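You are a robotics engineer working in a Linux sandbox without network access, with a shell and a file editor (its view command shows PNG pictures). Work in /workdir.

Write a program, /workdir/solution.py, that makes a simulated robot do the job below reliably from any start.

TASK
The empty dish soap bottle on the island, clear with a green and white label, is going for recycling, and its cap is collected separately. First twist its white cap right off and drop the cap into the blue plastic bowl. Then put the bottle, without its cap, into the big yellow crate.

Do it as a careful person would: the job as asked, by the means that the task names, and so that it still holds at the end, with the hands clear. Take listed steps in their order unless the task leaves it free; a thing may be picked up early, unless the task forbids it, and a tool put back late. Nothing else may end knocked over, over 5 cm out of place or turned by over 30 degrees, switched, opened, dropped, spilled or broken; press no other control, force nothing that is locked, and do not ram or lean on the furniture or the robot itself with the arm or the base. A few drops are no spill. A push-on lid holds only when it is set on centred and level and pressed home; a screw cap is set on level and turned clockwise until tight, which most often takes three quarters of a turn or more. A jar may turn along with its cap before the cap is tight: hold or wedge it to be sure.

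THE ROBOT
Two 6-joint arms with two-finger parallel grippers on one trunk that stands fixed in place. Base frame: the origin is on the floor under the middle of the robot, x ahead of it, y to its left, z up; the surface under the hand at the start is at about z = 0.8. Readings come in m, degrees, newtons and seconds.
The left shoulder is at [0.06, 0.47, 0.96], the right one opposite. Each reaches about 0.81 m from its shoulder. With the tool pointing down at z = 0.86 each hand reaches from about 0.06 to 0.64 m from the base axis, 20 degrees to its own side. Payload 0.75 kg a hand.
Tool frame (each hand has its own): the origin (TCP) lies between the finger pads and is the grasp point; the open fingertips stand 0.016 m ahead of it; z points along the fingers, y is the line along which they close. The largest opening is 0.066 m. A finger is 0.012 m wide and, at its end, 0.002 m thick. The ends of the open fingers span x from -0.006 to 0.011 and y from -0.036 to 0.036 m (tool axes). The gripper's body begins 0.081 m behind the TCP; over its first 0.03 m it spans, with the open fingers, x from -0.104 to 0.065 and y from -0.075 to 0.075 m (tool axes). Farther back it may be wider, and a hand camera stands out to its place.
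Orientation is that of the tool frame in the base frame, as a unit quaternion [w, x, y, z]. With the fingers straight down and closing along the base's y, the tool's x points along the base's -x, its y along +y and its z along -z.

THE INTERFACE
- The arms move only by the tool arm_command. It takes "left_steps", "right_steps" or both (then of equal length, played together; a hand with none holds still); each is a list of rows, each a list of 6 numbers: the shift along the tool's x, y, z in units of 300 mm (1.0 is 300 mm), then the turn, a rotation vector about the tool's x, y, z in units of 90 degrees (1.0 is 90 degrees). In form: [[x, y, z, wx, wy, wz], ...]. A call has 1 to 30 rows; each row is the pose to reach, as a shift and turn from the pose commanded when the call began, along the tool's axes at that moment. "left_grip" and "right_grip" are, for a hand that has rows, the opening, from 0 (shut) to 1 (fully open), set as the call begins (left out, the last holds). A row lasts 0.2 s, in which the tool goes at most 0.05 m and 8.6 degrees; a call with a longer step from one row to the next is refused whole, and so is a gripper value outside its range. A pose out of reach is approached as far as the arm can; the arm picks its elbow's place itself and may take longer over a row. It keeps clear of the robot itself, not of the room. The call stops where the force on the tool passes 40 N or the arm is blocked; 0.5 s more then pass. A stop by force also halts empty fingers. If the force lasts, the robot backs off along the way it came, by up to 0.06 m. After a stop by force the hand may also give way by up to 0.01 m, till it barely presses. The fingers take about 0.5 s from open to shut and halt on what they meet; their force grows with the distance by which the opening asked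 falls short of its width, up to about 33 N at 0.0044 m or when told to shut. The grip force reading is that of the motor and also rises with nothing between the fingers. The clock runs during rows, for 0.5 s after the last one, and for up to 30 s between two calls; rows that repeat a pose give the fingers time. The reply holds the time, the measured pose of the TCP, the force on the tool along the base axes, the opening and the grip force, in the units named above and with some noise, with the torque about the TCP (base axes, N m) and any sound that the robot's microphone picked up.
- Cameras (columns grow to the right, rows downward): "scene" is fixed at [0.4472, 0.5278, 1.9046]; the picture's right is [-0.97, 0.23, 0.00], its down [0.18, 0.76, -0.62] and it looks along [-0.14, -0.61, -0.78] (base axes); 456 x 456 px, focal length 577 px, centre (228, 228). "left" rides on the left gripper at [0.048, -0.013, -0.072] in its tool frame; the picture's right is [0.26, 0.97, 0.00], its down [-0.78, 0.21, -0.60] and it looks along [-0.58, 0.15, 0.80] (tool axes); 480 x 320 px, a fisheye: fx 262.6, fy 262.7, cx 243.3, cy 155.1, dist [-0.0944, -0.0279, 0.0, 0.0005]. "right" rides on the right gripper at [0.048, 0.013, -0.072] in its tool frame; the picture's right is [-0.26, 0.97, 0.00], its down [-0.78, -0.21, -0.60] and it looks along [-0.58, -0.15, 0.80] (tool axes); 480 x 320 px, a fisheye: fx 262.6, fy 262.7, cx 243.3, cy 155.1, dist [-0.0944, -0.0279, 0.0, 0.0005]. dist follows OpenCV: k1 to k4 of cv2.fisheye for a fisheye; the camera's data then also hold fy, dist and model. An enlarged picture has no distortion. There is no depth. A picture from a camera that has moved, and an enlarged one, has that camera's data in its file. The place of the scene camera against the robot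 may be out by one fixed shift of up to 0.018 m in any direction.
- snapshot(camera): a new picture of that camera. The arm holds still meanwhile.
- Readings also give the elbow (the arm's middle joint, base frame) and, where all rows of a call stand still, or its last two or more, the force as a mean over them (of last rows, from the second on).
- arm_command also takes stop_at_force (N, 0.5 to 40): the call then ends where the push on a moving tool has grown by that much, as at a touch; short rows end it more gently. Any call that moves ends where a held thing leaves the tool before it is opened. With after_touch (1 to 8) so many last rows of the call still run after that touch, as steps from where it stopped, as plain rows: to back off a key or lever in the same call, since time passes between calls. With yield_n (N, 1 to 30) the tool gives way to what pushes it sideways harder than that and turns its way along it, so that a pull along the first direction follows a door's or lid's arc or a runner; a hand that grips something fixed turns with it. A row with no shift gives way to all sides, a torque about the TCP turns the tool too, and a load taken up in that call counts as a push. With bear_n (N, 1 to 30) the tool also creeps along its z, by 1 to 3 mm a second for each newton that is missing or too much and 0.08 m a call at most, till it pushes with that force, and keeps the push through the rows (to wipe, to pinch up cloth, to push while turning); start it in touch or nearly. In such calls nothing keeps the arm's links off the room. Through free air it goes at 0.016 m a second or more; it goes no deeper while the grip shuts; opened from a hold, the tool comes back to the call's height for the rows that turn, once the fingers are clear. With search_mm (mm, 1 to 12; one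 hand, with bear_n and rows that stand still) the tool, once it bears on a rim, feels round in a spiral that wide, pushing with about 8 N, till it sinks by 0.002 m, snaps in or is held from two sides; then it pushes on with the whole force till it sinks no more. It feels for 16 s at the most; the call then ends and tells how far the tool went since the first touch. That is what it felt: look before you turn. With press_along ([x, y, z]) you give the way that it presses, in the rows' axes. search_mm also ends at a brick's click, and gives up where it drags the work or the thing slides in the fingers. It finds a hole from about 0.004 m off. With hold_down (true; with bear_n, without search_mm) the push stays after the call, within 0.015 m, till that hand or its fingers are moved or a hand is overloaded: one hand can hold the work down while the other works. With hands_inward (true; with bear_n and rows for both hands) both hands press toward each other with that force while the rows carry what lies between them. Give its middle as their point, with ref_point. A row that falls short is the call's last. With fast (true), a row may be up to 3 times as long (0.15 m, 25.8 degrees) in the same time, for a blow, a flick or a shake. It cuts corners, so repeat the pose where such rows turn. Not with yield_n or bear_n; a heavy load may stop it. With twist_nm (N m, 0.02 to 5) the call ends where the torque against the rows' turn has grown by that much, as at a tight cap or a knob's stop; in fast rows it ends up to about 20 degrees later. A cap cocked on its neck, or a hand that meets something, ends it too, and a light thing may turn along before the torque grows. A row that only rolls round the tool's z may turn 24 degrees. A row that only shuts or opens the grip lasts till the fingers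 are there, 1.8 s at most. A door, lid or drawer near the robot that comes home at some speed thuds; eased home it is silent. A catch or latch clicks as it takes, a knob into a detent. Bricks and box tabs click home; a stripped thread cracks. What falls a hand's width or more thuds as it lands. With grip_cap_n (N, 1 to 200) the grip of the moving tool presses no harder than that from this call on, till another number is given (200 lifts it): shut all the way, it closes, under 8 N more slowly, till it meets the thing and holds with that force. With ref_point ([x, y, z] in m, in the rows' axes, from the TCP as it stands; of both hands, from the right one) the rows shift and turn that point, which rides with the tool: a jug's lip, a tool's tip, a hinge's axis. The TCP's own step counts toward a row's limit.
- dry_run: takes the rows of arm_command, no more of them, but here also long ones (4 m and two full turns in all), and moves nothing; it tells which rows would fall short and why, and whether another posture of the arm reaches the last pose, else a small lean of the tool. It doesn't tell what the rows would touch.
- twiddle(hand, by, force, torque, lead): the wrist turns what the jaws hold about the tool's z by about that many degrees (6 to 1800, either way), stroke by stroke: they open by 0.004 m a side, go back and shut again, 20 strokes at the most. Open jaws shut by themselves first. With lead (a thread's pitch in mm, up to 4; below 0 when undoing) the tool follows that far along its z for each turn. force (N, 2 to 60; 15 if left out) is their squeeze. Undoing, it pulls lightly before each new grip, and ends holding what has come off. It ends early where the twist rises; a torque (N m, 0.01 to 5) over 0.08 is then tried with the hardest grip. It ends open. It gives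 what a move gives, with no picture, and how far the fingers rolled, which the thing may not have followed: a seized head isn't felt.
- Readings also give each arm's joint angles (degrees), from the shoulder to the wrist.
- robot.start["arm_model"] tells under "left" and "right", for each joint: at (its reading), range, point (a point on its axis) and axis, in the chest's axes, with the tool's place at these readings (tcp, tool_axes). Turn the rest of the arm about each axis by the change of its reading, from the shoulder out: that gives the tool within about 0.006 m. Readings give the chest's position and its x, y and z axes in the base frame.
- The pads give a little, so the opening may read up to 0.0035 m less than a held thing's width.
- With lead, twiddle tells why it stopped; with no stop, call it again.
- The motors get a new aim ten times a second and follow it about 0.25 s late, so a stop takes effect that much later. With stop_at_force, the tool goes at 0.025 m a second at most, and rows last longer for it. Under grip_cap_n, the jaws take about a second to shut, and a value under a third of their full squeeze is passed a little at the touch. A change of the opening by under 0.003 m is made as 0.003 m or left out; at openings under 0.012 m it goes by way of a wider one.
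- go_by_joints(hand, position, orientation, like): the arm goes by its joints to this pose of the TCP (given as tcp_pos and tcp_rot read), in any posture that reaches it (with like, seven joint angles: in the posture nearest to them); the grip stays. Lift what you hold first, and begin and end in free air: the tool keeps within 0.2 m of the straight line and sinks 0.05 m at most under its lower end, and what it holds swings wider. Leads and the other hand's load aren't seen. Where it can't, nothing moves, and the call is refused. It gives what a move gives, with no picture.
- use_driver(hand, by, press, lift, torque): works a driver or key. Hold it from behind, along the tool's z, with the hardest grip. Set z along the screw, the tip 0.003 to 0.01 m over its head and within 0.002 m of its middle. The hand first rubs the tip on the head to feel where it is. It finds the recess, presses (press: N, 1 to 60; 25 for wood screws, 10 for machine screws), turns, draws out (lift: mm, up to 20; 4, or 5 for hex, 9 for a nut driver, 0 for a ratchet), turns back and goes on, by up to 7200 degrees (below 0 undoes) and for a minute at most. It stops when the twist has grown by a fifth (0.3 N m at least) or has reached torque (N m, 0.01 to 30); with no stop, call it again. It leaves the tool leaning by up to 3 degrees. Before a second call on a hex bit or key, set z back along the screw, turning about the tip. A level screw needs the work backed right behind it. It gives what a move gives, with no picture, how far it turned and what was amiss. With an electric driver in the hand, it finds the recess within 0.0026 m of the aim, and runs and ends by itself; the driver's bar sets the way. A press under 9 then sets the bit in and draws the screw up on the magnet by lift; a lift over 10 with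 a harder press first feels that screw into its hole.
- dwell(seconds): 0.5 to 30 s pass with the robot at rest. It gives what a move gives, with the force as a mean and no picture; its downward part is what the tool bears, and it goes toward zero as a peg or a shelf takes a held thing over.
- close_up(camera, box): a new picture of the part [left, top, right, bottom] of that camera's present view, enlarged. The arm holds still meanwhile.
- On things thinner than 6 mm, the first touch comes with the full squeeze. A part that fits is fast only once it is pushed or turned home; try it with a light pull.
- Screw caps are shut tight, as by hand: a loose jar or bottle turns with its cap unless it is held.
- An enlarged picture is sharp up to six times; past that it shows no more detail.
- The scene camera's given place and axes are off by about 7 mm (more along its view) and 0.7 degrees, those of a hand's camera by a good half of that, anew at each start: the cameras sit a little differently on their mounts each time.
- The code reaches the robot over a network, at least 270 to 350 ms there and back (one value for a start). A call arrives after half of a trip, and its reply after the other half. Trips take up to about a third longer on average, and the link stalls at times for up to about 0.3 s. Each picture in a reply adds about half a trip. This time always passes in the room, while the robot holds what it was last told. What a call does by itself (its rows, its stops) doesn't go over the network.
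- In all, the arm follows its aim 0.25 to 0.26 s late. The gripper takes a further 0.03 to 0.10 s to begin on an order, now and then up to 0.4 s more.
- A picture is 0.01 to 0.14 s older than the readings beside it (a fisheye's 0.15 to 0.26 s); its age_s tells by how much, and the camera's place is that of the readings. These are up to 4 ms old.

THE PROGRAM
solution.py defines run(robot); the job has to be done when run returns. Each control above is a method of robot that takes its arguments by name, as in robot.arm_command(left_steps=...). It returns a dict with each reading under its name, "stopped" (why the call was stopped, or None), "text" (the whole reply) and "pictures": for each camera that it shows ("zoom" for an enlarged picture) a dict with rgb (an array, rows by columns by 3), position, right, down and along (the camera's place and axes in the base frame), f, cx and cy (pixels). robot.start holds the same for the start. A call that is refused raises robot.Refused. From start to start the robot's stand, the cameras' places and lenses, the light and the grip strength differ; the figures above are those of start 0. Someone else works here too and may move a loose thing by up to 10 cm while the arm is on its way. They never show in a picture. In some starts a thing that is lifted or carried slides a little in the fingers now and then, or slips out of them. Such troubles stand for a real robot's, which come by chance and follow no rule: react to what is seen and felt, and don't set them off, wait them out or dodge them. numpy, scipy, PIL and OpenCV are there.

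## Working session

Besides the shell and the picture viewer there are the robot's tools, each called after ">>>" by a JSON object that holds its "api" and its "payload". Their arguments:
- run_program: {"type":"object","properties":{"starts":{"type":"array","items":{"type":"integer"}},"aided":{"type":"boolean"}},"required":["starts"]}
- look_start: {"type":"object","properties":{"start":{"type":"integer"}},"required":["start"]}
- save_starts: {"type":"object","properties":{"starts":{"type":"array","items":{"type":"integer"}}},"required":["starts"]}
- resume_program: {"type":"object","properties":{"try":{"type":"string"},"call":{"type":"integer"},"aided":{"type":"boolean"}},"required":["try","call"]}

Start 0 reads:
t: 0.0
left_tcp_pos: [0.3003, 0.4698, 1.158]
left_tcp_rot: [-0.004, 0.002, 1.0, 0.001]
left_wrist_force: [-0.3, 0.2, -0.3]
left_moment: [-0.04, 0.06, -0.03]
left_gripper_width: 0.0661
left_grip_force: 0.1
left_joint angles: [0.1, -19.3, 0.0, 90.9, -0.1, 108.9, -0.2]
left_elbow: [0.017, 0.4699, 1.2629]
right_tcp_pos: [0.2934, -0.1988, 1.1571]
right_tcp_rot: [-0.002, 0.0, 1.0, -0.003]
right_wrist_force: [1.4, 1.1, -0.2]
right_moment: [-0.04, 0.01, -0.03]
right_gripper_width: 0.0661
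right_grip_force: 0.1
right_joint angles: [49.3, 3.4, 0.0, 67.0, -0.1, 110.1, 49.3]
right_elbow: [0.1101, -0.4122, 1.256]
chest position: [-0.0, 0.0001, 0.96]
chest axes: [[1.0, -0.0002, 0.0], [0.0002, 1.0, 0.0], [0.0, 0.0, 1.0]]
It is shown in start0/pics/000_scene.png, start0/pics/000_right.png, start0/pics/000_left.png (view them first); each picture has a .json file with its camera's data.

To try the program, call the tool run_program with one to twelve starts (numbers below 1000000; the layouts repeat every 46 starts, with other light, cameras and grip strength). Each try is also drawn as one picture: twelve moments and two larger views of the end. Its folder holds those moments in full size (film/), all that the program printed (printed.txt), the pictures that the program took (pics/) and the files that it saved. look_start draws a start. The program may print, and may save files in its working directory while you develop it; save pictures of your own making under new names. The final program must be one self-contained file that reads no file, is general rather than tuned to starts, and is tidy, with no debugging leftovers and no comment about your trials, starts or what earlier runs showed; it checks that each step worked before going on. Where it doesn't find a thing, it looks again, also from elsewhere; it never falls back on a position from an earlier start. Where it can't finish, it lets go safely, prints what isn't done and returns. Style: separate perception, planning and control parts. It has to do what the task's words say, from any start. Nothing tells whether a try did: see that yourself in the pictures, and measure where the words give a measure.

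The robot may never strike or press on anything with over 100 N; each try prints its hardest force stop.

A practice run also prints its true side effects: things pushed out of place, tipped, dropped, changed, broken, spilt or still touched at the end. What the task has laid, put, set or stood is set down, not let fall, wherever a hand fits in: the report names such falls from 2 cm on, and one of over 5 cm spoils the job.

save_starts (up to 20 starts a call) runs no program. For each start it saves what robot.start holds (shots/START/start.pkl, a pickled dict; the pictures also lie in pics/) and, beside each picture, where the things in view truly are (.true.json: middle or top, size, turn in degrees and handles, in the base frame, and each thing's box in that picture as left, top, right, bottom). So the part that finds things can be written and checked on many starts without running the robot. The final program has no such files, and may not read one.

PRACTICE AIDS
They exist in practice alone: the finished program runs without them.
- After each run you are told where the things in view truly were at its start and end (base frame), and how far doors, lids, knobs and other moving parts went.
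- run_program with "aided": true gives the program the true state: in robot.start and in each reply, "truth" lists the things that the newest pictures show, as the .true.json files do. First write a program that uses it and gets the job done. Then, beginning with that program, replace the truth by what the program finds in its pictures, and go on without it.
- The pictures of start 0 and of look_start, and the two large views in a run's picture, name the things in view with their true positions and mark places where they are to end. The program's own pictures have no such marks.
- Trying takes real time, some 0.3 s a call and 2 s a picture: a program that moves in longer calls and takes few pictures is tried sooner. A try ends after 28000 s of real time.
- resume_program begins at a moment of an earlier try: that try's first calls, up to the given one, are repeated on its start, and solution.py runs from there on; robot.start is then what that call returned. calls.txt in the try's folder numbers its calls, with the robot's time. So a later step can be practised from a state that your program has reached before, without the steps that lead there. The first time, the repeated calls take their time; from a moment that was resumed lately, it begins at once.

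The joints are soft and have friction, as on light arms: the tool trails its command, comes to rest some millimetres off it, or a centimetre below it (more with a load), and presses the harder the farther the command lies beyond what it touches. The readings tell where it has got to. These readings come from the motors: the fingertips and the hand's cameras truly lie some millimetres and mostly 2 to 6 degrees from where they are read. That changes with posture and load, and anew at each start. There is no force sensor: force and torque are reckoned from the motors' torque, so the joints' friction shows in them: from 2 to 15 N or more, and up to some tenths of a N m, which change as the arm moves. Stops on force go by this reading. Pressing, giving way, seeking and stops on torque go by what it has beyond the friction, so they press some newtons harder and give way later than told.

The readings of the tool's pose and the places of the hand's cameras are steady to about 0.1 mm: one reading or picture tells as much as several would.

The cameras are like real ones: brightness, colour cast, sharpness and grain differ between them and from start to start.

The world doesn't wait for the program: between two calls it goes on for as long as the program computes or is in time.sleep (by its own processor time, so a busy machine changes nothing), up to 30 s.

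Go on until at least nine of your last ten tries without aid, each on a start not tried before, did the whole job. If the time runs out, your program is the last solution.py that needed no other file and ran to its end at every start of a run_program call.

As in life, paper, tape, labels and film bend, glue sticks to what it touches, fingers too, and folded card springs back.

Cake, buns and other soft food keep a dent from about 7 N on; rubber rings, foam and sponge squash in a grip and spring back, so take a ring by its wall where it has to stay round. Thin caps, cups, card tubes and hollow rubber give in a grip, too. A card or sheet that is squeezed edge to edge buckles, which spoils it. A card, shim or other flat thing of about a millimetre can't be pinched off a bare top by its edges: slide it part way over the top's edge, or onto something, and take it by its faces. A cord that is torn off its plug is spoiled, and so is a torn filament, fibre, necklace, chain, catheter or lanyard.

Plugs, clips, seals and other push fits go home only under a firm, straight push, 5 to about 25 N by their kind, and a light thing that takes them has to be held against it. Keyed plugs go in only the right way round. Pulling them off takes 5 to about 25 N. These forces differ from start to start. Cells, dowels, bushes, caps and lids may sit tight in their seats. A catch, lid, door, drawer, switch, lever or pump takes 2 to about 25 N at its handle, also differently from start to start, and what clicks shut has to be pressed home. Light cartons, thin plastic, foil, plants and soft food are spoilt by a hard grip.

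```bash
cd /workdir; ls -laR . | head -50; cat start0/pics/*.json; nproc; python3 -c "import cv2, scipy, numpy; print(cv2.__version__, scipy.__version__, numpy.__version__)"; python3 --version; pip list 2>/dev/null
```

```text
.:
total 16
drwxr-xr-x  4 agent agent 4096 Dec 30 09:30 .
drwxr-xr-x 22 root  root  4096 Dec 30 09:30 ..
drwxr-xr-x  2 agent agent 4096 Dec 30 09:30 pics
drwxr-xr-x  3 agent agent 4096 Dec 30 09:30 start0

./pics:
total 8
drwxr-xr-x 2 agent agent 4096 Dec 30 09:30 .
drwxr-xr-x 4 agent agent 4096 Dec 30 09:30 ..

./start0:
total 12
drwxr-xr-x 3 agent agent 4096 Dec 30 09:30 .
drwxr-xr-x 4 agent agent 4096 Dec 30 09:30 ..
drwxr-xr-x 2 agent agent 4096 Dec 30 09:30 pics

./start0/pics:
total 752
drwxr-xr-x 2 agent agent   4096 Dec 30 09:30 .
drwxr-xr-x 3 agent agent   4096 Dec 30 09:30 ..
-rw-r--r-- 1 agent agent    270 Jan  1  1970 000_left.json
-rw-r--r-- 1 agent agent 181231 Jan  1  1970 000_left.png
-rw-r--r-- 1 agent agent    275 Jan  1  1970 000_right.json
-rw-r--r-- 1 agent agent 220337 Jan  1  1970 000_right.png
-rw-r--r-- 1 agent agent    198 Jan  1  1970 000_scene.json
-rw-r--r-- 1 agent agent 342877 Jan  1  1970 000_scene.png
{"position": [0.2522, 0.457, 1.2304], "right": [-0.2529, 0.9674, 0.0041], "down": [0.7789, 0.2012, 0.594], "along": [0.5739, 0.1534, -0.8045], "f": 262.6, "cx": 243.3, "cy": 155.1, "fy": 262.7, "dist": [-0.0944, -0.0279, 0.0, 0.0005], "model": "fisheye", "age_s": 0.206}{"position": [0.2457, -0.1865, 1.2301], "right": [0.2554, 0.9668, -0.0063], "down": [0.7769, -0.2013, 0.5965], "along": [0.5755, -0.1573, -0.8026], "f": 262.6, "cx": 243.3, "cy": 155.1, "fy": 262.7, "dist": [-0.0944, -0.0279, 0.0, 0.0005], "model": "fisheye", "age_s": 0.196}{"position": [0.4472, 0.5278, 1.9046], "right": [-0.9728, 0.2316, 0.0], "down":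 [0.1811, 0.7605, -0.6236], "along": [-0.1444, -0.6067, -0.7817], "f": 576.6, "cx": 228.0, "cy": 228.0, "age_s": 0.029}2
4.12.0 1.16.1 2.3.5
Python 3.13.15
```

View /workdir/start0/pics/000_scene.png

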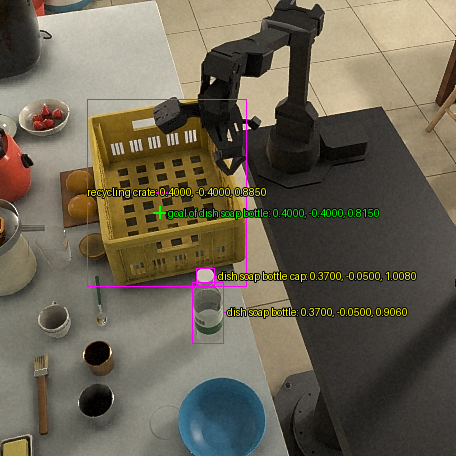

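View /workdir/start0/pics/000_right.png

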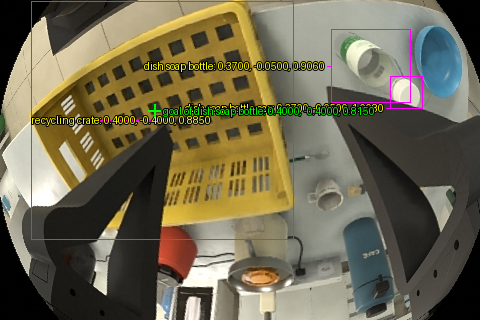

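View /workdir/start0/pics/000_left.png

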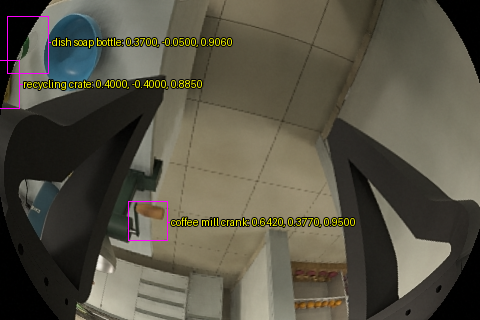

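>>> {"api": "save_starts", "payload": {"starts": [0,1,2,3,4,5,6,7,8,9,10,11,12,13,14,15,16,17,18,19]}}

```text
shots/0: start.pkl, pics/000_scene.true.json, pics/000_right.true.json, pics/000_left.true.json
shots/1: start.pkl, pics/000_scene.true.json, pics/000_right.true.json, pics/000_left.true.json
shots/2: start.pkl, pics/000_scene.true.json, pics/000_right.true.json, pics/000_left.true.json
shots/3: start.pkl, pics/000_scene.true.json, pics/000_right.true.json, pics/000_left.true.json
shots/4: start.pkl, pics/000_scene.true.json, pics/000_right.true.json, pics/000_left.true.json
shots/5: start.pkl, pics/000_scene.true.json, pics/000_right.true.json, pics/000_left.true.json
shots/6: start.pkl, pics/000_scene.true.json, pics/000_right.true.json, pics/000_left.true.json
shots/7: start.pkl, pics/000_scene.true.json, pics/000_right.true.json, pics/000_left.true.json
shots/8: start.pkl, pics/000_scene.true.json, pics/000_right.true.json, pics/000_left.true.json
shots/9: start.pkl, pics/000_scene.true.json, pics/000_right.true.json, pics/000_left.true.json
shots/10: start.pkl, pics/000_scene.true.json, pics/000_right.true.json, pics/000_left.true.json
shots/11: start.pkl, pics/000_scene.true.json, pics/000_right.true.json, pics/000_left.true.json
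shots/12: start.pkl, pics/000_scene.true.json, pics/000_right.true.json, pics/000_left.true.json
shots/13: start.pkl, pics/000_scene.true.json, pics/000_right.true.json, pics/000_left.true.json
shots/14: start.pkl, pics/000_scene.true.json, pics/000_right.true.json, pics/000_left.true.json
shots/15: start.pkl, pics/000_scene.true.json, pics/000_right.true.json, pics/000_left.true.json
shots/16: start.pkl, pics/000_scene.true.json, pics/000_right.true.json, pics/000_left.true.json
shots/17: start.pkl, pics/000_scene.true.json, pics/000_right.true.json, pics/000_left.true.json
shots/18: start.pkl, pics/000_scene.true.json, pics/000_right.true.json, pics/000_left.true.json
shots/19: start.pkl, pics/000_scene.true.json, pics/000_right.true.json, pics/000_left.true.json
```

```bash
cd /workdir; ls -R shots | head -40; cat shots/0/pics/*.true.json
```

```text
shots:
0
1
10
11
12
13
14
15
16
17
18
19
2
3
4
5
6
7
8
9

shots/0:
pics
start.pkl

shots/0/pics:
000_left.json
000_left.png
000_left.true.json
000_right.json
000_right.png
000_right.true.json
000_scene.json
000_scene.png
000_scene.true.json

shots/1:
pics
start.pkl
{"time_s": 0.0, "things": [{"name": "dish soap bottle", "centre": [0.37, -0.05, 0.906], "size": [0.058, 0.058, 0.213], "yaw": -90.0, "tilt": 0, "foot_top_z": [0.8, 1.013], "box": [7, 16, 48, 73]}, {"name": "recycling crate", "centre": [0.4, -0.4, 0.885], "size": [0.4, 0.3, 0.17], "yaw": -90.0, "tilt": 0, "foot_top_z": [0.8, 0.97], "handles": [[0.4, -0.205, 0.955], [0.4, -0.595, 0.955]], "box": [-1, 60, 19, 108]}, {"name": "dish soap bottle cap", "centre": [0.37, -0.05, 1.008], "size": [0.032, 0.032, 0.016], "yaw": -90.0, "tilt": 0, "foot_top_z": [1.0, 1.016]}, {"name": "coffee mill crank", "centre": [0.642, 0.377, 0.95], "handles": [[0.625, 0.39, 0.95]], "moves":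 "turns", "axis": [0.0, -1.0, 0.0], "pivot": [0.71, 0.342, 0.95], "now": 0.0, "shut_open": [0.0, 360.0], "box": [128, 201, 167, 240]}]}{"time_s": 0.0, "things": [{"name": "dish soap bottle", "centre": [0.37, -0.05, 0.906], "size": [0.058, 0.058, 0.213], "yaw": -90.0, "tilt": 0, "foot_top_z": [0.8, 1.013], "box": [331, 29, 410, 102]}, {"name": "recycling crate", "centre": [0.4, -0.4, 0.885], "size": [0.4, 0.3, 0.17], "yaw": -90.0, "tilt": 0, "foot_top_z": [0.8, 0.97], "handles": [[0.4, -0.205, 0.955], [0.4, -0.595, 0.955]], "box": [31, 1, 293, 239]}, {"name": "dish soap bottle cap", "centre": [0.37, -0.05, 1.008], "size": [0.032, 0.032, 0.016], "yaw": -90.0, "tilt": 0, "foot_top_z": [1.0, 1.016], "box": [390, 76, 422, 108]}, {"name": "coffee mill crank", "centre": [0.642, 0.377, 0.95], "handles": [[0.625, 0.39, 0.95]], "moves": "turns", "axis": [0.0, -1.0, 0.0], "pivot": [0.71, 0.342, 0.95], "now": 0.0, "shut_open": [0.0, 360.0]}]}{"time_s": 0.0, "things": [{"name": "dish soap bottle", "centre": [0.37, -0.05, 0.906], "size": [0.058, 0.058, 0.213], "yaw": -90.0, "tilt": 0, "foot_top_z": [0.8, 1.013], "box": [192, 282, 223, 343]}, {"name": "recycling crate", "centre": [0.4, -0.4, 0.885], "size": [0.4, 0.3, 0.17], "yaw": -90.0, "tilt": 0, "foot_top_z": [0.8, 0.97], "handles": [[0.4, -0.205, 0.955], [0.4, -0.595, 0.955]], "box": [87, 99, 246, 286]}, {"name": "dish soap bottle cap", "centre": [0.37, -0.05, 1.008], "size": [0.032, 0.032, 0.016], "yaw": -90.0, "tilt": 0, "foot_top_z": [1.0, 1.016], "box": [196, 268, 214, 287]}, {"name": "coffee mill crank", "centre": [0.642, 0.377, 0.95], "handles": [[0.625, 0.39, 0.95]], "moves": "turns", "axis": [0.0, -1.0, 0.0], "pivot": [0.71, 0.342, 0.95], "now": 0.0, "shut_open": [0.0, 360.0]}]}
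```

>>> {"api": "save_starts", "payload": {"starts": [20,21,22,23,24,25,26,27,28,29,30,31,32,33,34,35,36,37,38,39]}}

```text
shots/20: start.pkl, pics/000_scene.true.json, pics/000_right.true.json, pics/000_left.true.json
shots/21: start.pkl, pics/000_scene.true.json, pics/000_right.true.json, pics/000_left.true.json
shots/22: start.pkl, pics/000_scene.true.json, pics/000_right.true.json, pics/000_left.true.json
shots/23: start.pkl, pics/000_scene.true.json, pics/000_right.true.json, pics/000_left.true.json
shots/24: start.pkl, pics/000_scene.true.json, pics/000_right.true.json, pics/000_left.true.json
shots/25: start.pkl, pics/000_scene.true.json, pics/000_right.true.json, pics/000_left.true.json
shots/26: start.pkl, pics/000_scene.true.json, pics/000_right.true.json, pics/000_left.true.json
shots/27: start.pkl, pics/000_scene.true.json, pics/000_right.true.json, pics/000_left.true.json
shots/28: start.pkl, pics/000_scene.true.json, pics/000_right.true.json, pics/000_left.true.json
shots/29: start.pkl, pics/000_scene.true.json, pics/000_right.true.json, pics/000_left.true.json
shots/30: start.pkl, pics/000_scene.true.json, pics/000_right.true.json, pics/000_left.true.json
shots/31: start.pkl, pics/000_scene.true.json, pics/000_right.true.json, pics/000_left.true.json
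shots/32: start.pkl, pics/000_scene.true.json, pics/000_right.true.json, pics/000_left.true.json
shots/33: start.pkl, pics/000_scene.true.json, pics/000_right.true.json, pics/000_left.true.json
shots/34: start.pkl, pics/000_scene.true.json, pics/000_right.true.json, pics/000_left.true.json
shots/35: start.pkl, pics/000_scene.true.json, pics/000_right.true.json, pics/000_left.true.json
shots/36: start.pkl, pics/000_scene.true.json, pics/000_right.true.json, pics/000_left.true.json
shots/37: start.pkl, pics/000_scene.true.json, pics/000_right.true.json, pics/000_left.true.json
shots/38: start.pkl, pics/000_scene.true.json, pics/000_right.true.json, pics/000_left.true.json
shots/39: start.pkl, pics/000_scene.true.json, pics/000_right.true.json, pics/000_left.true.json
```

>>> {"api": "save_starts", "payload": {"starts": [40,41,42,43,44,45,46,47,48,49,50,51,52,53,54,55,56,57,58,59]}}

```text
shots/40: start.pkl, pics/000_scene.true.json, pics/000_right.true.json, pics/000_left.true.json
shots/41: start.pkl, pics/000_scene.true.json, pics/000_right.true.json, pics/000_left.true.json
shots/42: start.pkl, pics/000_scene.true.json, pics/000_right.true.json, pics/000_left.true.json
shots/43: start.pkl, pics/000_scene.true.json, pics/000_right.true.json, pics/000_left.true.json
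shots/44: start.pkl, pics/000_scene.true.json, pics/000_right.true.json, pics/000_left.true.json
shots/45: start.pkl, pics/000_scene.true.json, pics/000_right.true.json, pics/000_left.true.json
shots/46: start.pkl, pics/000_scene.true.json, pics/000_right.true.json, pics/000_left.true.json
shots/47: start.pkl, pics/000_scene.true.json, pics/000_right.true.json, pics/000_left.true.json
shots/48: start.pkl, pics/000_scene.true.json, pics/000_right.true.json, pics/000_left.true.json
shots/49: start.pkl, pics/000_scene.true.json, pics/000_right.true.json, pics/000_left.true.json
shots/50: start.pkl, pics/000_scene.true.json, pics/000_right.true.json, pics/000_left.true.json
shots/51: start.pkl, pics/000_scene.true.json, pics/000_right.true.json, pics/000_left.true.json
shots/52: start.pkl, pics/000_scene.true.json, pics/000_right.true.json, pics/000_left.true.json
shots/53: start.pkl, pics/000_scene.true.json, pics/000_right.true.json, pics/000_left.true.json
shots/54: start.pkl, pics/000_scene.true.json, pics/000_right.true.json, pics/000_left.true.json
shots/55: start.pkl, pics/000_scene.true.json, pics/000_right.true.json, pics/000_left.true.json
shots/56: start.pkl, pics/000_scene.true.json, pics/000_right.true.json, pics/000_left.true.json
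shots/57: start.pkl, pics/000_scene.true.json, pics/000_right.true.json, pics/000_left.true.json
shots/58: start.pkl, pics/000_scene.true.json, pics/000_right.true.json, pics/000_left.true.json
shots/59: start.pkl, pics/000_scene.true.json, pics/000_right.true.json, pics/000_left.true.json
```

```bash
cd /workdir; python3 -c "
import pickle, json, numpy as np
s=pickle.load(open('shots/0/start.pkl','rb'))
for k,v in s.items():
    if k=='pictures':
        for c,p in v.items(): print(c,{kk:(vv if kk!='rgb' else vv.shape) for kk,vv in p.items()})
    else: print(k,repr(v))
"
```

```text
stopped None
text 't: 0.0\nleft_tcp_pos: [0.3003, 0.4698, 1.158]\nleft_tcp_rot: [-0.004, 0.002, 1.0, 0.001]\nleft_wrist_force: [-0.3, 0.2, -0.3]\nleft_moment: [-0.04, 0.06, -0.03]\nleft_gripper_width: 0.0661\nleft_grip_force: 0.1\nleft_joint angles: [0.1, -19.3, 0.0, 90.9, -0.1, 108.9, -0.2]\nleft_elbow: [0.017, 0.4699, 1.2629]\nright_tcp_pos: [0.2934, -0.1988, 1.1571]\nright_tcp_rot: [-0.002, 0.0, 1.0, -0.003]\nright_wrist_force: [1.4, 1.1, -0.2]\nright_moment: [-0.04, 0.01, -0.03]\nright_gripper_width: 0.0661\nright_grip_force: 0.1\nright_joint angles: [49.3, 3.4, 0.0, 67.0, -0.1, 110.1, 49.3]\nright_elbow: [0.1101, -0.4122, 1.256]\nchest position: [-0.0, 0.0001, 0.96]\nchest axes: [[1.0, -0.0002, 0.0], [0.0002, 1.0, 0.0], [0.0, 0.0, 1.0]]'
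t 0.0
left_tcp_pos [0.3003, 0.4698, 1.158]
left_tcp_rot [-0.004, 0.002, 1.0, 0.001]
left_wrist_force [-0.3, 0.2, -0.3]
left_moment [-0.04, 0.06, -0.03]
left_gripper_width 0.0661
left_grip_force 0.1
left_joint angles [0.1, -19.3, 0.0, 90.9, -0.1, 108.9, -0.2]
left_elbow [0.017, 0.4699, 1.2629]
right_tcp_pos [0.2934, -0.1988, 1.1571]
right_tcp_rot [-0.002, 0.0, 1.0, -0.003]
right_wrist_force [1.4, 1.1, -0.2]
right_moment [-0.04, 0.01, -0.03]
right_gripper_width 0.0661
right_grip_force 0.1
right_joint angles [49.3, 3.4, 0.0, 67.0, -0.1, 110.1, 49.3]
right_elbow [0.1101, -0.4122, 1.256]
chest position [-0.0, 0.0001, 0.96]
chest axes [[1.0, -0.0002, 0.0], [0.0002, 1.0, 0.0], [0.0, 0.0, 1.0]]
scene {'position': array([0.4472, 0.5278, 1.9046]), 'right': array([-0.9728,  0.2316,  0.    ]), 'down': array([ 0.1811,  0.7605, -0.6236]), 'along': array([-0.1444, -0.6067, -0.7817]), 'f': 576.6, 'cx': 228.0, 'cy': 228.0, 'age_s': 0.029, 'rgb': (456, 456, 3)}
right {'position': array([ 0.2457, -0.1865,  1.2301]), 'right': array([ 0.2554,  0.9668, -0.0063]), 'down': array([ 0.7769, -0.2013,  0.5965]), 'along': array([ 0.5755, -0.1573, -0.8026]), 'f': 262.6, 'cx': 243.3, 'cy': 155.1, 'fy': 262.7, 'dist': array([-0.0944, -0.0279,  0.    ,  0.0005]), 'model': 'fisheye', 'age_s': 0.196, 'rgb': (320, 480, 3)}
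left {'position': array([0.2522, 0.457 , 1.2304]), 'right': array([-0.2529,  0.9674,  0.0041]), 'down': array([0.7789, 0.2012, 0.594 ]), 'along': array([ 0.5739,  0.1534, -0.8045]), 'f': 262.6, 'cx': 243.3, 'cy': 155.1, 'fy': 262.7, 'dist': array([-0.0944, -0.0279,  0.    ,  0.0005]), 'model': 'fisheye', 'age_s': 0.206, 'rgb': (320, 480, 3)}
arm_model {'left': {'at': [0.13, -19.32, 0.01, 90.89, -0.12, 108.86, -0.15], 'range': [[-175.0, 175.0], [-104.0, 70.0], [0.0, 0.0], [2.0, 178.0], [-175.0, 175.0], [-105.0, 126.0], [-175.0, 175.0]], 'point': [[0.06, 0.47, -0.0481], [0.06, 0.47, 0.0], [0.06, 0.47, 0.0], [0.0169, 0.4701, 0.3028], [0.2067, 0.4697, 0.366], [0.3015, 0.4694, 0.3977], [0.3008, 0.4696, 0.2929]], 'axis': [[0.0, 0.0, -1.0], [0.0024, 1.0, 0.0], [0.0, 0.0, 0.0], [0.0024, 1.0, 0.0], [-0.9487, 0.0022, -0.3162], [0.0017, 1.0, 0.002], [0.0074, -0.002, 1.0]], 'slides': [False, False, False, False, False, False, False], 'tcp': [0.3001, 0.4698, 0.1979], 'tool_axes': [[-1.0, 0.0036, 0.0066], [0.0036, 1.0, 0.002], [-0.0066, 0.002, -1.0]]}, 'right': {'at': [49.33, 3.37, 0.0, 66.97, -0.06, 110.14, 49.27], 'range': [[-175.0, 175.0], [-104.0, 70.0], [0.0, 0.0], [2.0, 178.0], [-175.0, 175.0], [-105.0, 126.0], [-175.0, 175.0]], 'point': [[0.06, -0.47, -0.048], [0.06, -0.47, 0.0], [0.06, -0.47, 0.0], [0.1102, -0.4115, 0.296], [0.233, -0.2687, 0.3633], [0.2943, -0.1972, 0.3969], [0.2938, -0.198, 0.2922]], 'axis': [[0.0, 0.0, 1.0], [-0.7585, 0.6517, 0.0], [0.0, 0.0, 0.0], [-0.7585, 0.6517, 0.0], [0.6137, 0.7143, 0.3364], [-0.7583, 0.6519, -0.0009], [-0.0048, -0.007, -1.0]], 'slides': [False, False, False, False, False, False, False], 'tcp': [0.2934, -0.1986, 0.1972], 'tool_axes': [[-1.0, 0.0, 0.004], [0.0, 1.0, -0.007], [-0.004, -0.007, -1.0]]}}
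```

```bash
cd /workdir; cat > summ.py <<'E'
import pickle, json, numpy as np
for i in range(60):
    s=pickle.load(open(f'shots/{i}/start.pkl','rb'))
    th={}
    for c in ['scene','right','left']:
        for t in json.load(open(f'shots/{i}/pics/000_{c}.true.json'))['things']:
            th.setdefault(t['name'],t)
    b=th.get('dish soap bottle'); c=th.get('recycling crate'); k=th.get('dish soap bottle cap')
    print(i,'B',b['centre'],b['size'],b['yaw'],b['foot_top_z'],'cap',k['size'],k['foot_top_z'],'C',c['centre'],c['size'],c['yaw'],[n for n in th if n not in('dish soap bottle','recycling crate','dish soap bottle cap')])
for i in range(0,60,4):
    s=pickle.load(open(f'shots/{i}/start.pkl','rb'))
    print(i,s['left_tcp_pos'],s['right_tcp_pos'],s['pictures']['scene']['position'],s['pictures']['scene']['along'],s['pictures']['scene']['f'],s['pictures']['scene']['rgb'].shape,s['chest position'],s['pictures']['left']['f'],s['pictures']['left']['rgb'].shape)
E
python3 summ.py
python3 -c "
from PIL import Image
for g in range(4):
    W=Image.new('RGB',(456*4,456*3))
    for k in range(12):
        i=g*12+k
        W.paste(Image.open(f'shots/{i}/pics/000_scene.png'),((k%4)*456,(k//4)*456))
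    W.save(f'pics/m{g}.png')
"
```

```text
0 B [0.37, -0.05, 0.906] [0.058, 0.058, 0.213] -90.0 [0.8, 1.013] cap [0.032, 0.032, 0.016] [1.0, 1.016] C [0.4, -0.4, 0.885] [0.4, 0.3, 0.17] -90.0 ['coffee mill crank']
1 B [0.37, -0.15, 0.906] [0.058, 0.058, 0.213] -90.0 [0.8, 1.013] cap [0.032, 0.032, 0.016] [1.0, 1.016] C [0.4, -0.5, 0.885] [0.4, 0.3, 0.17] -90.0 ['squeezed orange peel', 'coffee mill crank']
2 B [0.37, -0.1, 0.906] [0.058, 0.058, 0.213] -90.0 [0.8, 1.013] cap [0.032, 0.032, 0.016] [1.0, 1.016] C [0.4, -0.45, 0.885] [0.4, 0.3, 0.17] -90.0 ['coffee mill crank', 'squeezed orange peel']
3 B [0.37, -0.05, 0.906] [0.058, 0.058, 0.213] -90.0 [0.8, 1.013] cap [0.032, 0.032, 0.016] [1.0, 1.016] C [0.4, -0.4, 0.885] [0.4, 0.3, 0.17] -90.0 ['coffee mill crank']
4 B [0.37, -0.15, 0.906] [0.058, 0.058, 0.213] -90.0 [0.8, 1.013] cap [0.032, 0.032, 0.016] [1.0, 1.016] C [0.4, -0.5, 0.885] [0.4, 0.3, 0.17] -90.0 []
5 B [0.37, -0.1, 0.906] [0.058, 0.058, 0.213] -90.0 [0.8, 1.013] cap [0.032, 0.032, 0.016] [1.0, 1.016] C [0.4, -0.45, 0.885] [0.4, 0.3, 0.17] -90.0 ['coffee mill crank', 'squeezed orange peel']
6 B [0.37, -0.05, 0.906] [0.058, 0.058, 0.213] -90.0 [0.8, 1.013] cap [0.032, 0.032, 0.016] [1.0, 1.016] C [0.4, -0.4, 0.885] [0.4, 0.3, 0.17] -90.0 ['coffee mill crank']
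7 B [0.37, -0.15, 0.906] [0.058, 0.058, 0.213] -90.0 [0.8, 1.013] cap [0.032, 0.032, 0.016] [1.0, 1.016] C [0.4, -0.5, 0.885] [0.4, 0.3, 0.17] -90.0 ['squeezed orange peel', 'coffee mill crank']
8 B [0.37, -0.1, 0.906] [0.058, 0.058, 0.213] -90.0 [0.8, 1.013] cap [0.032, 0.032, 0.016] [1.0, 1.016] C [0.4, -0.45, 0.885] [0.4, 0.3, 0.17] -90.0 ['coffee mill crank']
9 B [0.37, -0.05, 0.906] [0.058, 0.058, 0.213] -90.0 [0.8, 1.013] cap [0.032, 0.032, 0.016] [1.0, 1.016] C [0.4, -0.4, 0.885] [0.4, 0.3, 0.17] -90.0 ['coffee mill crank']
10 B [0.37, -0.15, 0.906] [0.058, 0.058, 0.213] -90.0 [0.8, 1.013] cap [0.032, 0.032, 0.016] [1.0, 1.016] C [0.4, -0.5, 0.885] [0.4, 0.3, 0.17] -90.0 ['coffee mill crank']
11 B [0.37, -0.1, 0.906] [0.058, 0.058, 0.213] -90.0 [0.8, 1.013] cap [0.032, 0.032, 0.016] [1.0, 1.016] C [0.4, -0.45, 0.885] [0.4, 0.3, 0.17] -90.0 ['coffee mill crank']
12 B [0.37, -0.05, 0.906] [0.058, 0.058, 0.213] -90.0 [0.8, 1.013] cap [0.032, 0.032, 0.016] [1.0, 1.016] C [0.4, -0.4, 0.885] [0.4, 0.3, 0.17] -90.0 ['coffee mill crank']
13 B [0.37, -0.15, 0.906] [0.058, 0.058, 0.213] -90.0 [0.8, 1.013] cap [0.032, 0.032, 0.016] [1.0, 1.016] C [0.4, -0.5, 0.885] [0.4, 0.3, 0.17] -90.0 ['coffee mill crank']
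14 B [0.37, -0.1, 0.906] [0.058, 0.058, 0.213] -90.0 [0.8, 1.013] cap [0.032, 0.032, 0.016] [1.0, 1.016] C [0.4, -0.45, 0.885] [0.4, 0.3, 0.17] -90.0 ['coffee mill crank', 'squeezed orange peel']
15 B [0.37, -0.05, 0.906] [0.058, 0.058, 0.213] -90.0 [0.8, 1.013] cap [0.032, 0.032, 0.016] [1.0, 1.016] C [0.4, -0.4, 0.885] [0.4, 0.3, 0.17] -90.0 ['coffee mill crank']
16 B [0.37, -0.15, 0.906] [0.058, 0.058, 0.213] -90.0 [0.8, 1.013] cap [0.032, 0.032, 0.016] [1.0, 1.016] C [0.4, -0.5, 0.885] [0.4, 0.3, 0.17] -90.0 []
17 B [0.37, -0.1, 0.906] [0.058, 0.058, 0.213] -90.0 [0.8, 1.013] cap [0.032, 0.032, 0.016] [1.0, 1.016] C [0.4, -0.45, 0.885] [0.4, 0.3, 0.17] -90.0 ['coffee mill crank']
18 B [0.37, -0.15, 0.906] [0.058, 0.058, 0.213] -90.0 [0.8, 1.013] cap [0.032, 0.032, 0.016] [1.0, 1.016] C [0.4, -0.5, 0.885] [0.4, 0.3, 0.17] -90.0 ['coffee mill crank']
19 B [0.37, -0.1, 0.906] [0.058, 0.058, 0.213] -90.0 [0.8, 1.013] cap [0.032, 0.032, 0.016] [1.0, 1.016] C [0.4, -0.45, 0.885] [0.4, 0.3, 0.17] -90.0 ['coffee mill crank']
20 B [0.37, -0.15, 0.906] [0.058, 0.058, 0.213] -90.0 [0.8, 1.013] cap [0.032, 0.032, 0.016] [1.0, 1.016] C [0.4, -0.5, 0.885] [0.4, 0.3, 0.17] -90.0 []
21 B [0.37, -0.1, 0.906] [0.058, 0.058, 0.213] -90.0 [0.8, 1.013] cap [0.032, 0.032, 0.016] [1.0, 1.016] C [0.4, -0.45, 0.885] [0.4, 0.3, 0.17] -90.0 ['coffee mill crank', 'squeezed orange peel']
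22 B [0.37, -0.15, 0.906] [0.058, 0.058, 0.213] -90.0 [0.8, 1.013] cap [0.032, 0.032, 0.016] [1.0, 1.016] C [0.4, -0.5, 0.885] [0.4, 0.3, 0.17] -90.0 ['coffee mill crank']
23 B [0.37, -0.1, 0.906] [0.058, 0.058, 0.213] -90.0 [0.8, 1.013] cap [0.032, 0.032, 0.016] [1.0, 1.016] C [0.4, -0.45, 0.885] [0.4, 0.3, 0.17] -90.0 ['coffee mill crank']
24 B [0.37, -0.15, 0.906] [0.058, 0.058, 0.213] -90.0 [0.8, 1.013] cap [0.032, 0.032, 0.016] [1.0, 1.016] C [0.4, -0.5, 0.885] [0.4, 0.3, 0.17] -90.0 ['coffee mill crank']
25 B [0.37, -0.1, 0.906] [0.058, 0.058, 0.213] -90.0 [0.8, 1.013] cap [0.032, 0.032, 0.016] [1.0, 1.016] C [0.4, -0.45, 0.885] [0.4, 0.3, 0.17] -90.0 ['coffee mill crank']
26 B [0.37, -0.15, 0.906] [0.058, 0.058, 0.213] -90.0 [0.8, 1.013] cap [0.032, 0.032, 0.016] [1.0, 1.016] C [0.4, -0.5, 0.885] [0.4, 0.3, 0.17] -90.0 []
27 B [0.37, -0.1, 0.906] [0.058, 0.058, 0.213] -90.0 [0.8, 1.013] cap [0.032, 0.032, 0.016] [1.0, 1.016] C [0.4, -0.45, 0.885] [0.4, 0.3, 0.17] -90.0 ['coffee mill crank']
28 B [0.37, -0.15, 0.906] [0.058, 0.058, 0.213] -90.0 [0.8, 1.013] cap [0.032, 0.032, 0.016] [1.0, 1.016] C [0.4, -0.5, 0.885] [0.4, 0.3, 0.17] -90.0 ['squeezed orange peel', 'coffee mill crank', 'orange half']
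29 B [0.37, -0.1, 0.906] [0.058, 0.058, 0.213] -90.0 [0.8, 1.013] cap [0.032, 0.032, 0.016] [1.0, 1.016] C [0.4, -0.45, 0.885] [0.4, 0.3, 0.17] -90.0 ['coffee mill crank']
30 B [0.37, -0.15, 0.906] [0.058, 0.058, 0.213] -90.0 [0.8, 1.013] cap [0.032, 0.032, 0.016] [1.0, 1.016] C [0.4, -0.5, 0.885] [0.4, 0.3, 0.17] -90.0 ['coffee mill crank', 'squeezed orange peel']
31 B [0.37, -0.1, 0.906] [0.058, 0.058, 0.213] -90.0 [0.8, 1.013] cap [0.032, 0.032, 0.016] [1.0, 1.016] C [0.4, -0.45, 0.885] [0.4, 0.3, 0.17] -90.0 ['coffee mill crank', 'squeezed orange peel']
32 B [0.37, -0.15, 0.906] [0.058, 0.058, 0.213] -90.0 [0.8, 1.013] cap [0.032, 0.032, 0.016] [1.0, 1.016] C [0.4, -0.5, 0.885] [0.4, 0.3, 0.17] -90.0 ['coffee mill crank', 'squeezed orange peel']
33 B [0.37, -0.1, 0.906] [0.058, 0.058, 0.213] -90.0 [0.8, 1.013] cap [0.032, 0.032, 0.016] [1.0, 1.016] C [0.4, -0.45, 0.885] [0.4, 0.3, 0.17] -90.0 ['coffee mill crank']
34 B [0.37, -0.15, 0.906] [0.058, 0.058, 0.213] -90.0 [0.8, 1.013] cap [0.032, 0.032, 0.016] [1.0, 1.016] C [0.4, -0.5, 0.885] [0.4, 0.3, 0.17] -90.0 ['squeezed orange peel', 'coffee mill crank']
35 B [0.37, -0.1, 0.906] [0.058, 0.058, 0.213] -90.0 [0.8, 1.013] cap [0.032, 0.032, 0.016] [1.0, 1.016] C [0.4, -0.45, 0.885] [0.4, 0.3, 0.17] -90.0 ['coffee mill crank']
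36 B [0.37, -0.15, 0.906] [0.058, 0.058, 0.213] -90.0 [0.8, 1.013] cap [0.032, 0.032, 0.016] [1.0, 1.016] C [0.4, -0.5, 0.885] [0.4, 0.3, 0.17] -90.0 ['squeezed orange peel', 'teaspoon']
37 B [0.37, -0.1, 0.906] [0.058, 0.058, 0.213] -90.0 [0.8, 1.013] cap [0.032, 0.032, 0.016] [1.0, 1.016] C [0.4, -0.45, 0.885] [0.4, 0.3, 0.17] -90.0 ['coffee mill crank', 'squeezed orange peel']
38 B [0.37, -0.15, 0.906] [0.058, 0.058, 0.213] -90.0 [0.8, 1.013] cap [0.032, 0.032, 0.016] [1.0, 1.016] C [0.4, -0.5, 0.885] [0.4, 0.3, 0.17] -90.0 []
39 B [0.37, -0.1, 0.906] [0.058, 0.058, 0.213] -90.0 [0.8, 1.013] cap [0.032, 0.032, 0.016] [1.0, 1.016] C [0.4, -0.45, 0.885] [0.4, 0.3, 0.17] -90.0 ['coffee mill crank']
40 B [0.37, -0.15, 0.906] [0.058, 0.058, 0.213] -90.0 [0.8, 1.013] cap [0.032, 0.032, 0.016] [1.0, 1.016] C [0.4, -0.5, 0.885] [0.4, 0.3, 0.17] -90.0 ['squeezed orange peel']
41 B [0.37, -0.1, 0.906] [0.058, 0.058, 0.213] -90.0 [0.8, 1.013] cap [0.032, 0.032, 0.016] [1.0, 1.016] C [0.4, -0.45, 0.885] [0.4, 0.3, 0.17] -90.0 ['coffee mill crank']
42 B [0.37, -0.1, 0.906] [0.058, 0.058, 0.213] -90.0 [0.8, 1.013] cap [0.032, 0.032, 0.016] [1.0, 1.016] C [0.4, -0.45, 0.885] [0.4, 0.3, 0.17] -90.0 ['coffee mill crank']
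43 B [0.37, -0.1, 0.906] [0.058, 0.058, 0.213] -90.0 [0.8, 1.013] cap [0.032, 0.032, 0.016] [1.0, 1.016] C [0.4, -0.45, 0.885] [0.4, 0.3, 0.17] -90.0 ['coffee mill crank']
44 B [0.37, -0.1, 0.906] [0.058, 0.058, 0.213] -90.0 [0.8, 1.013] cap [0.032, 0.032, 0.016] [1.0, 1.016] C [0.4, -0.45, 0.885] [0.4, 0.3, 0.17] -90.0 ['coffee mill crank']
45 B [0.37, -0.1, 0.906] [0.058, 0.058, 0.213] -90.0 [0.8, 1.013] cap [0.032, 0.032, 0.016] [1.0, 1.016] C [0.4, -0.45, 0.885] [0.4, 0.3, 0.17] -90.0 ['coffee mill crank']
46 B [0.37, -0.05, 0.906] [0.058, 0.058, 0.213] -90.0 [0.8, 1.013] cap [0.032, 0.032, 0.016] [1.0, 1.016] C [0.4, -0.4, 0.885] [0.4, 0.3, 0.17] -90.0 ['coffee mill crank']
47 B [0.37, -0.15, 0.906] [0.058, 0.058, 0.213] -90.0 [0.8, 1.013] cap [0.032, 0.032, 0.016] [1.0, 1.016] C [0.4, -0.5, 0.885] [0.4, 0.3, 0.17] -90.0 ['squeezed orange peel', 'coffee mill crank']
48 B [0.37, -0.1, 0.906] [0.058, 0.058, 0.213] -90.0 [0.8, 1.013] cap [0.032, 0.032, 0.016] [1.0, 1.016] C [0.4, -0.45, 0.885] [0.4, 0.3, 0.17] -90.0 ['coffee mill crank']
49 B [0.37, -0.05, 0.906] [0.058, 0.058, 0.213] -90.0 [0.8, 1.013] cap [0.032, 0.032, 0.016] [1.0, 1.016] C [0.4, -0.4, 0.885] [0.4, 0.3, 0.17] -90.0 ['coffee mill crank']
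50 B [0.37, -0.15, 0.906] [0.058, 0.058, 0.213] -90.0 [0.8, 1.013] cap [0.032, 0.032, 0.016] [1.0, 1.016] C [0.4, -0.5, 0.885] [0.4, 0.3, 0.17] -90.0 ['coffee mill crank']
51 B [0.37, -0.1, 0.906] [0.058, 0.058, 0.213] -90.0 [0.8, 1.013] cap [0.032, 0.032, 0.016] [1.0, 1.016] C [0.4, -0.45, 0.885] [0.4, 0.3, 0.17] -90.0 ['coffee mill crank']
52 B [0.37, -0.05, 0.906] [0.058, 0.058, 0.213] -90.0 [0.8, 1.013] cap [0.032, 0.032, 0.016] [1.0, 1.016] C [0.4, -0.4, 0.885] [0.4, 0.3, 0.17] -90.0 ['coffee mill crank']
53 B [0.37, -0.15, 0.906] [0.058, 0.058, 0.213] -90.0 [0.8, 1.013] cap [0.032, 0.032, 0.016] [1.0, 1.016] C [0.4, -0.5, 0.885] [0.4, 0.3, 0.17] -90.0 []
54 B [0.37, -0.1, 0.906] [0.058, 0.058, 0.213] -90.0 [0.8, 1.013] cap [0.032, 0.032, 0.016] [1.0, 1.016] C [0.4, -0.45, 0.885] [0.4, 0.3, 0.17] -90.0 ['coffee mill crank', 'squeezed orange peel', 'teaspoon']
55 B [0.37, -0.05, 0.906] [0.058, 0.058, 0.213] -90.0 [0.8, 1.013] cap [0.032, 0.032, 0.016] [1.0, 1.016] C [0.4, -0.4, 0.885] [0.4, 0.3, 0.17] -90.0 ['coffee mill crank']
56 B [0.37, -0.15, 0.906] [0.058, 0.058, 0.213] -90.0 [0.8, 1.013] cap [0.032, 0.032, 0.016] [1.0, 1.016] C [0.4, -0.5, 0.885] [0.4, 0.3, 0.17] -90.0 []
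57 B [0.37, -0.1, 0.906] [0.058, 0.058, 0.213] -90.0 [0.8, 1.013] cap [0.032, 0.032, 0.016] [1.0, 1.016] C [0.4, -0.45, 0.885] [0.4, 0.3, 0.17] -90.0 ['coffee mill crank']
58 B [0.37, -0.05, 0.906] [0.058, 0.058, 0.213] -90.0 [0.8, 1.013] cap [0.032, 0.032, 0.016] [1.0, 1.016] C [0.4, -0.4, 0.885] [0.4, 0.3, 0.17] -90.0 ['coffee mill crank']
59 B [0.37, -0.15, 0.906] [0.058, 0.058, 0.213] -90.0 [0.8, 1.013] cap [0.032, 0.032, 0.016] [1.0, 1.016] C [0.4, -0.5, 0.885] [0.4, 0.3, 0.17] -90.0 []
0 [0.3003, 0.4698, 1.158] [0.2934, -0.1988, 1.1571] [0.4472 0.5278 1.9046] [-0.1444 -0.6067 -0.7817] 576.6 (456, 456, 3) [-0.0, 0.0001, 0.96] 262.6 (320, 480, 3)
4 [0.3006, 0.4703, 1.1587] [0.2859, -0.3061, 1.1577] [0.4965 0.6176 1.8362] [-0.1776 -0.7212 -0.6696] 626.4 (456, 456, 3) [0.0001, -0.0, 0.9599] 262.6 (320, 480, 3)
8 [0.3007, 0.4703, 1.1576] [0.2806, -0.2169, 1.1572] [ 0.1462 -1.2138  1.8722] [ 0.1962  0.7553 -0.6253] 626.4 (456, 456, 3) [0.0001, -0.0, 0.9599] 262.6 (320, 480, 3)
12 [0.3001, 0.4701, 1.1584] [0.2833, -0.2128, 1.1577] [0.6147 0.6673 1.7398] [-0.3025 -0.6753 -0.6727] 518.3 (456, 456, 3) [-0.0001, -0.0001, 0.9598] 262.6 (320, 480, 3)
16 [0.3006, 0.4701, 1.1846] [0.2633, -0.3261, 1.1858] [0.6724 0.7043 1.6746] [-0.3799 -0.7292 -0.5692] 505.6 (456, 456, 3) [-0.0002, -0.0001, 0.96] 262.6 (320, 480, 3)
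20 [0.3003, 0.4697, 1.1867] [0.2745, -0.3155, 1.1905] [ 1.1035 -0.2723  1.816 ] [-0.6811  0.1156 -0.723 ] 339.1 (456, 456, 3) [0.0001, 0.0001, 0.9601] 262.6 (320, 480, 3)
24 [0.3002, 0.4704, 1.1581] [0.2429, -0.3409, 1.2048] [0.9203 0.5384 1.6914] [-0.6163 -0.5613 -0.5524] 369.1 (456, 456, 3) [-0.0001, 0.0001, 0.96] 262.6 (320, 480, 3)
28 [0.3004, 0.4696, 1.1579] [0.3289, -0.4606, 1.1583] [0.9631 0.5415 1.6457] [-0.6524 -0.5595 -0.5112] 361.7 (456, 456, 3) [-0.0, -0.0001, 0.9599] 262.6 (320, 480, 3)
32 [0.3006, 0.4701, 1.1579] [0.3108, -0.3335, 1.1581] [0.9579 0.5108 1.6885] [-0.6456 -0.531  -0.5489] 358.0 (456, 456, 3) [0.0, 0.0001, 0.9601] 262.6 (320, 480, 3)
36 [0.301, 0.4703, 1.1586] [0.3261, -0.3583, 1.1578] [0.3319 0.5202 1.9337] [-0.0227 -0.6448 -0.764 ] 576.5 (456, 456, 3) [-0.0002, -0.0001, 0.9599] 262.6 (320, 480, 3)
40 [0.3006, 0.4702, 1.176] [0.3279, -0.4331, 1.1792] [0.8342 0.2747 1.9444] [-0.5226 -0.3303 -0.786 ] 342.7 (456, 456, 3) [-0.0001, -0.0001, 0.9599] 262.6 (320, 480, 3)
44 [0.301, 0.4702, 1.1845] [0.298, -0.2942, 1.1859] [0.7316 0.7046 1.6249] [-0.4522 -0.7309 -0.5112] 468.3 (456, 456, 3) [0.0001, -0.0, 0.96] 262.6 (320, 480, 3)
48 [0.3006, 0.4699, 1.1583] [0.2714, -0.2281, 1.1572] [1.4106 0.4485 1.7928] [-0.7836 -0.3712 -0.4982] 443.6 (456, 456, 3) [-0.0001, 0.0001, 0.96] 262.6 (320, 480, 3)
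52 [0.3004, 0.4701, 1.1576] [0.269, -0.2308, 1.183] [-0.3003 -0.3823  1.8067] [ 0.5981  0.2615 -0.7575] 371.3 (456, 456, 3) [0.0001, -0.0, 0.9602] 262.6 (320, 480, 3)
56 [0.3007, 0.4705, 1.1783] [0.2867, -0.3052, 1.181] [0.3913 0.51   1.9403] [-0.077  -0.6382 -0.766 ] 593.6 (456, 456, 3) [-0.0001, 0.0001, 0.96] 262.6 (320, 480, 3)
```

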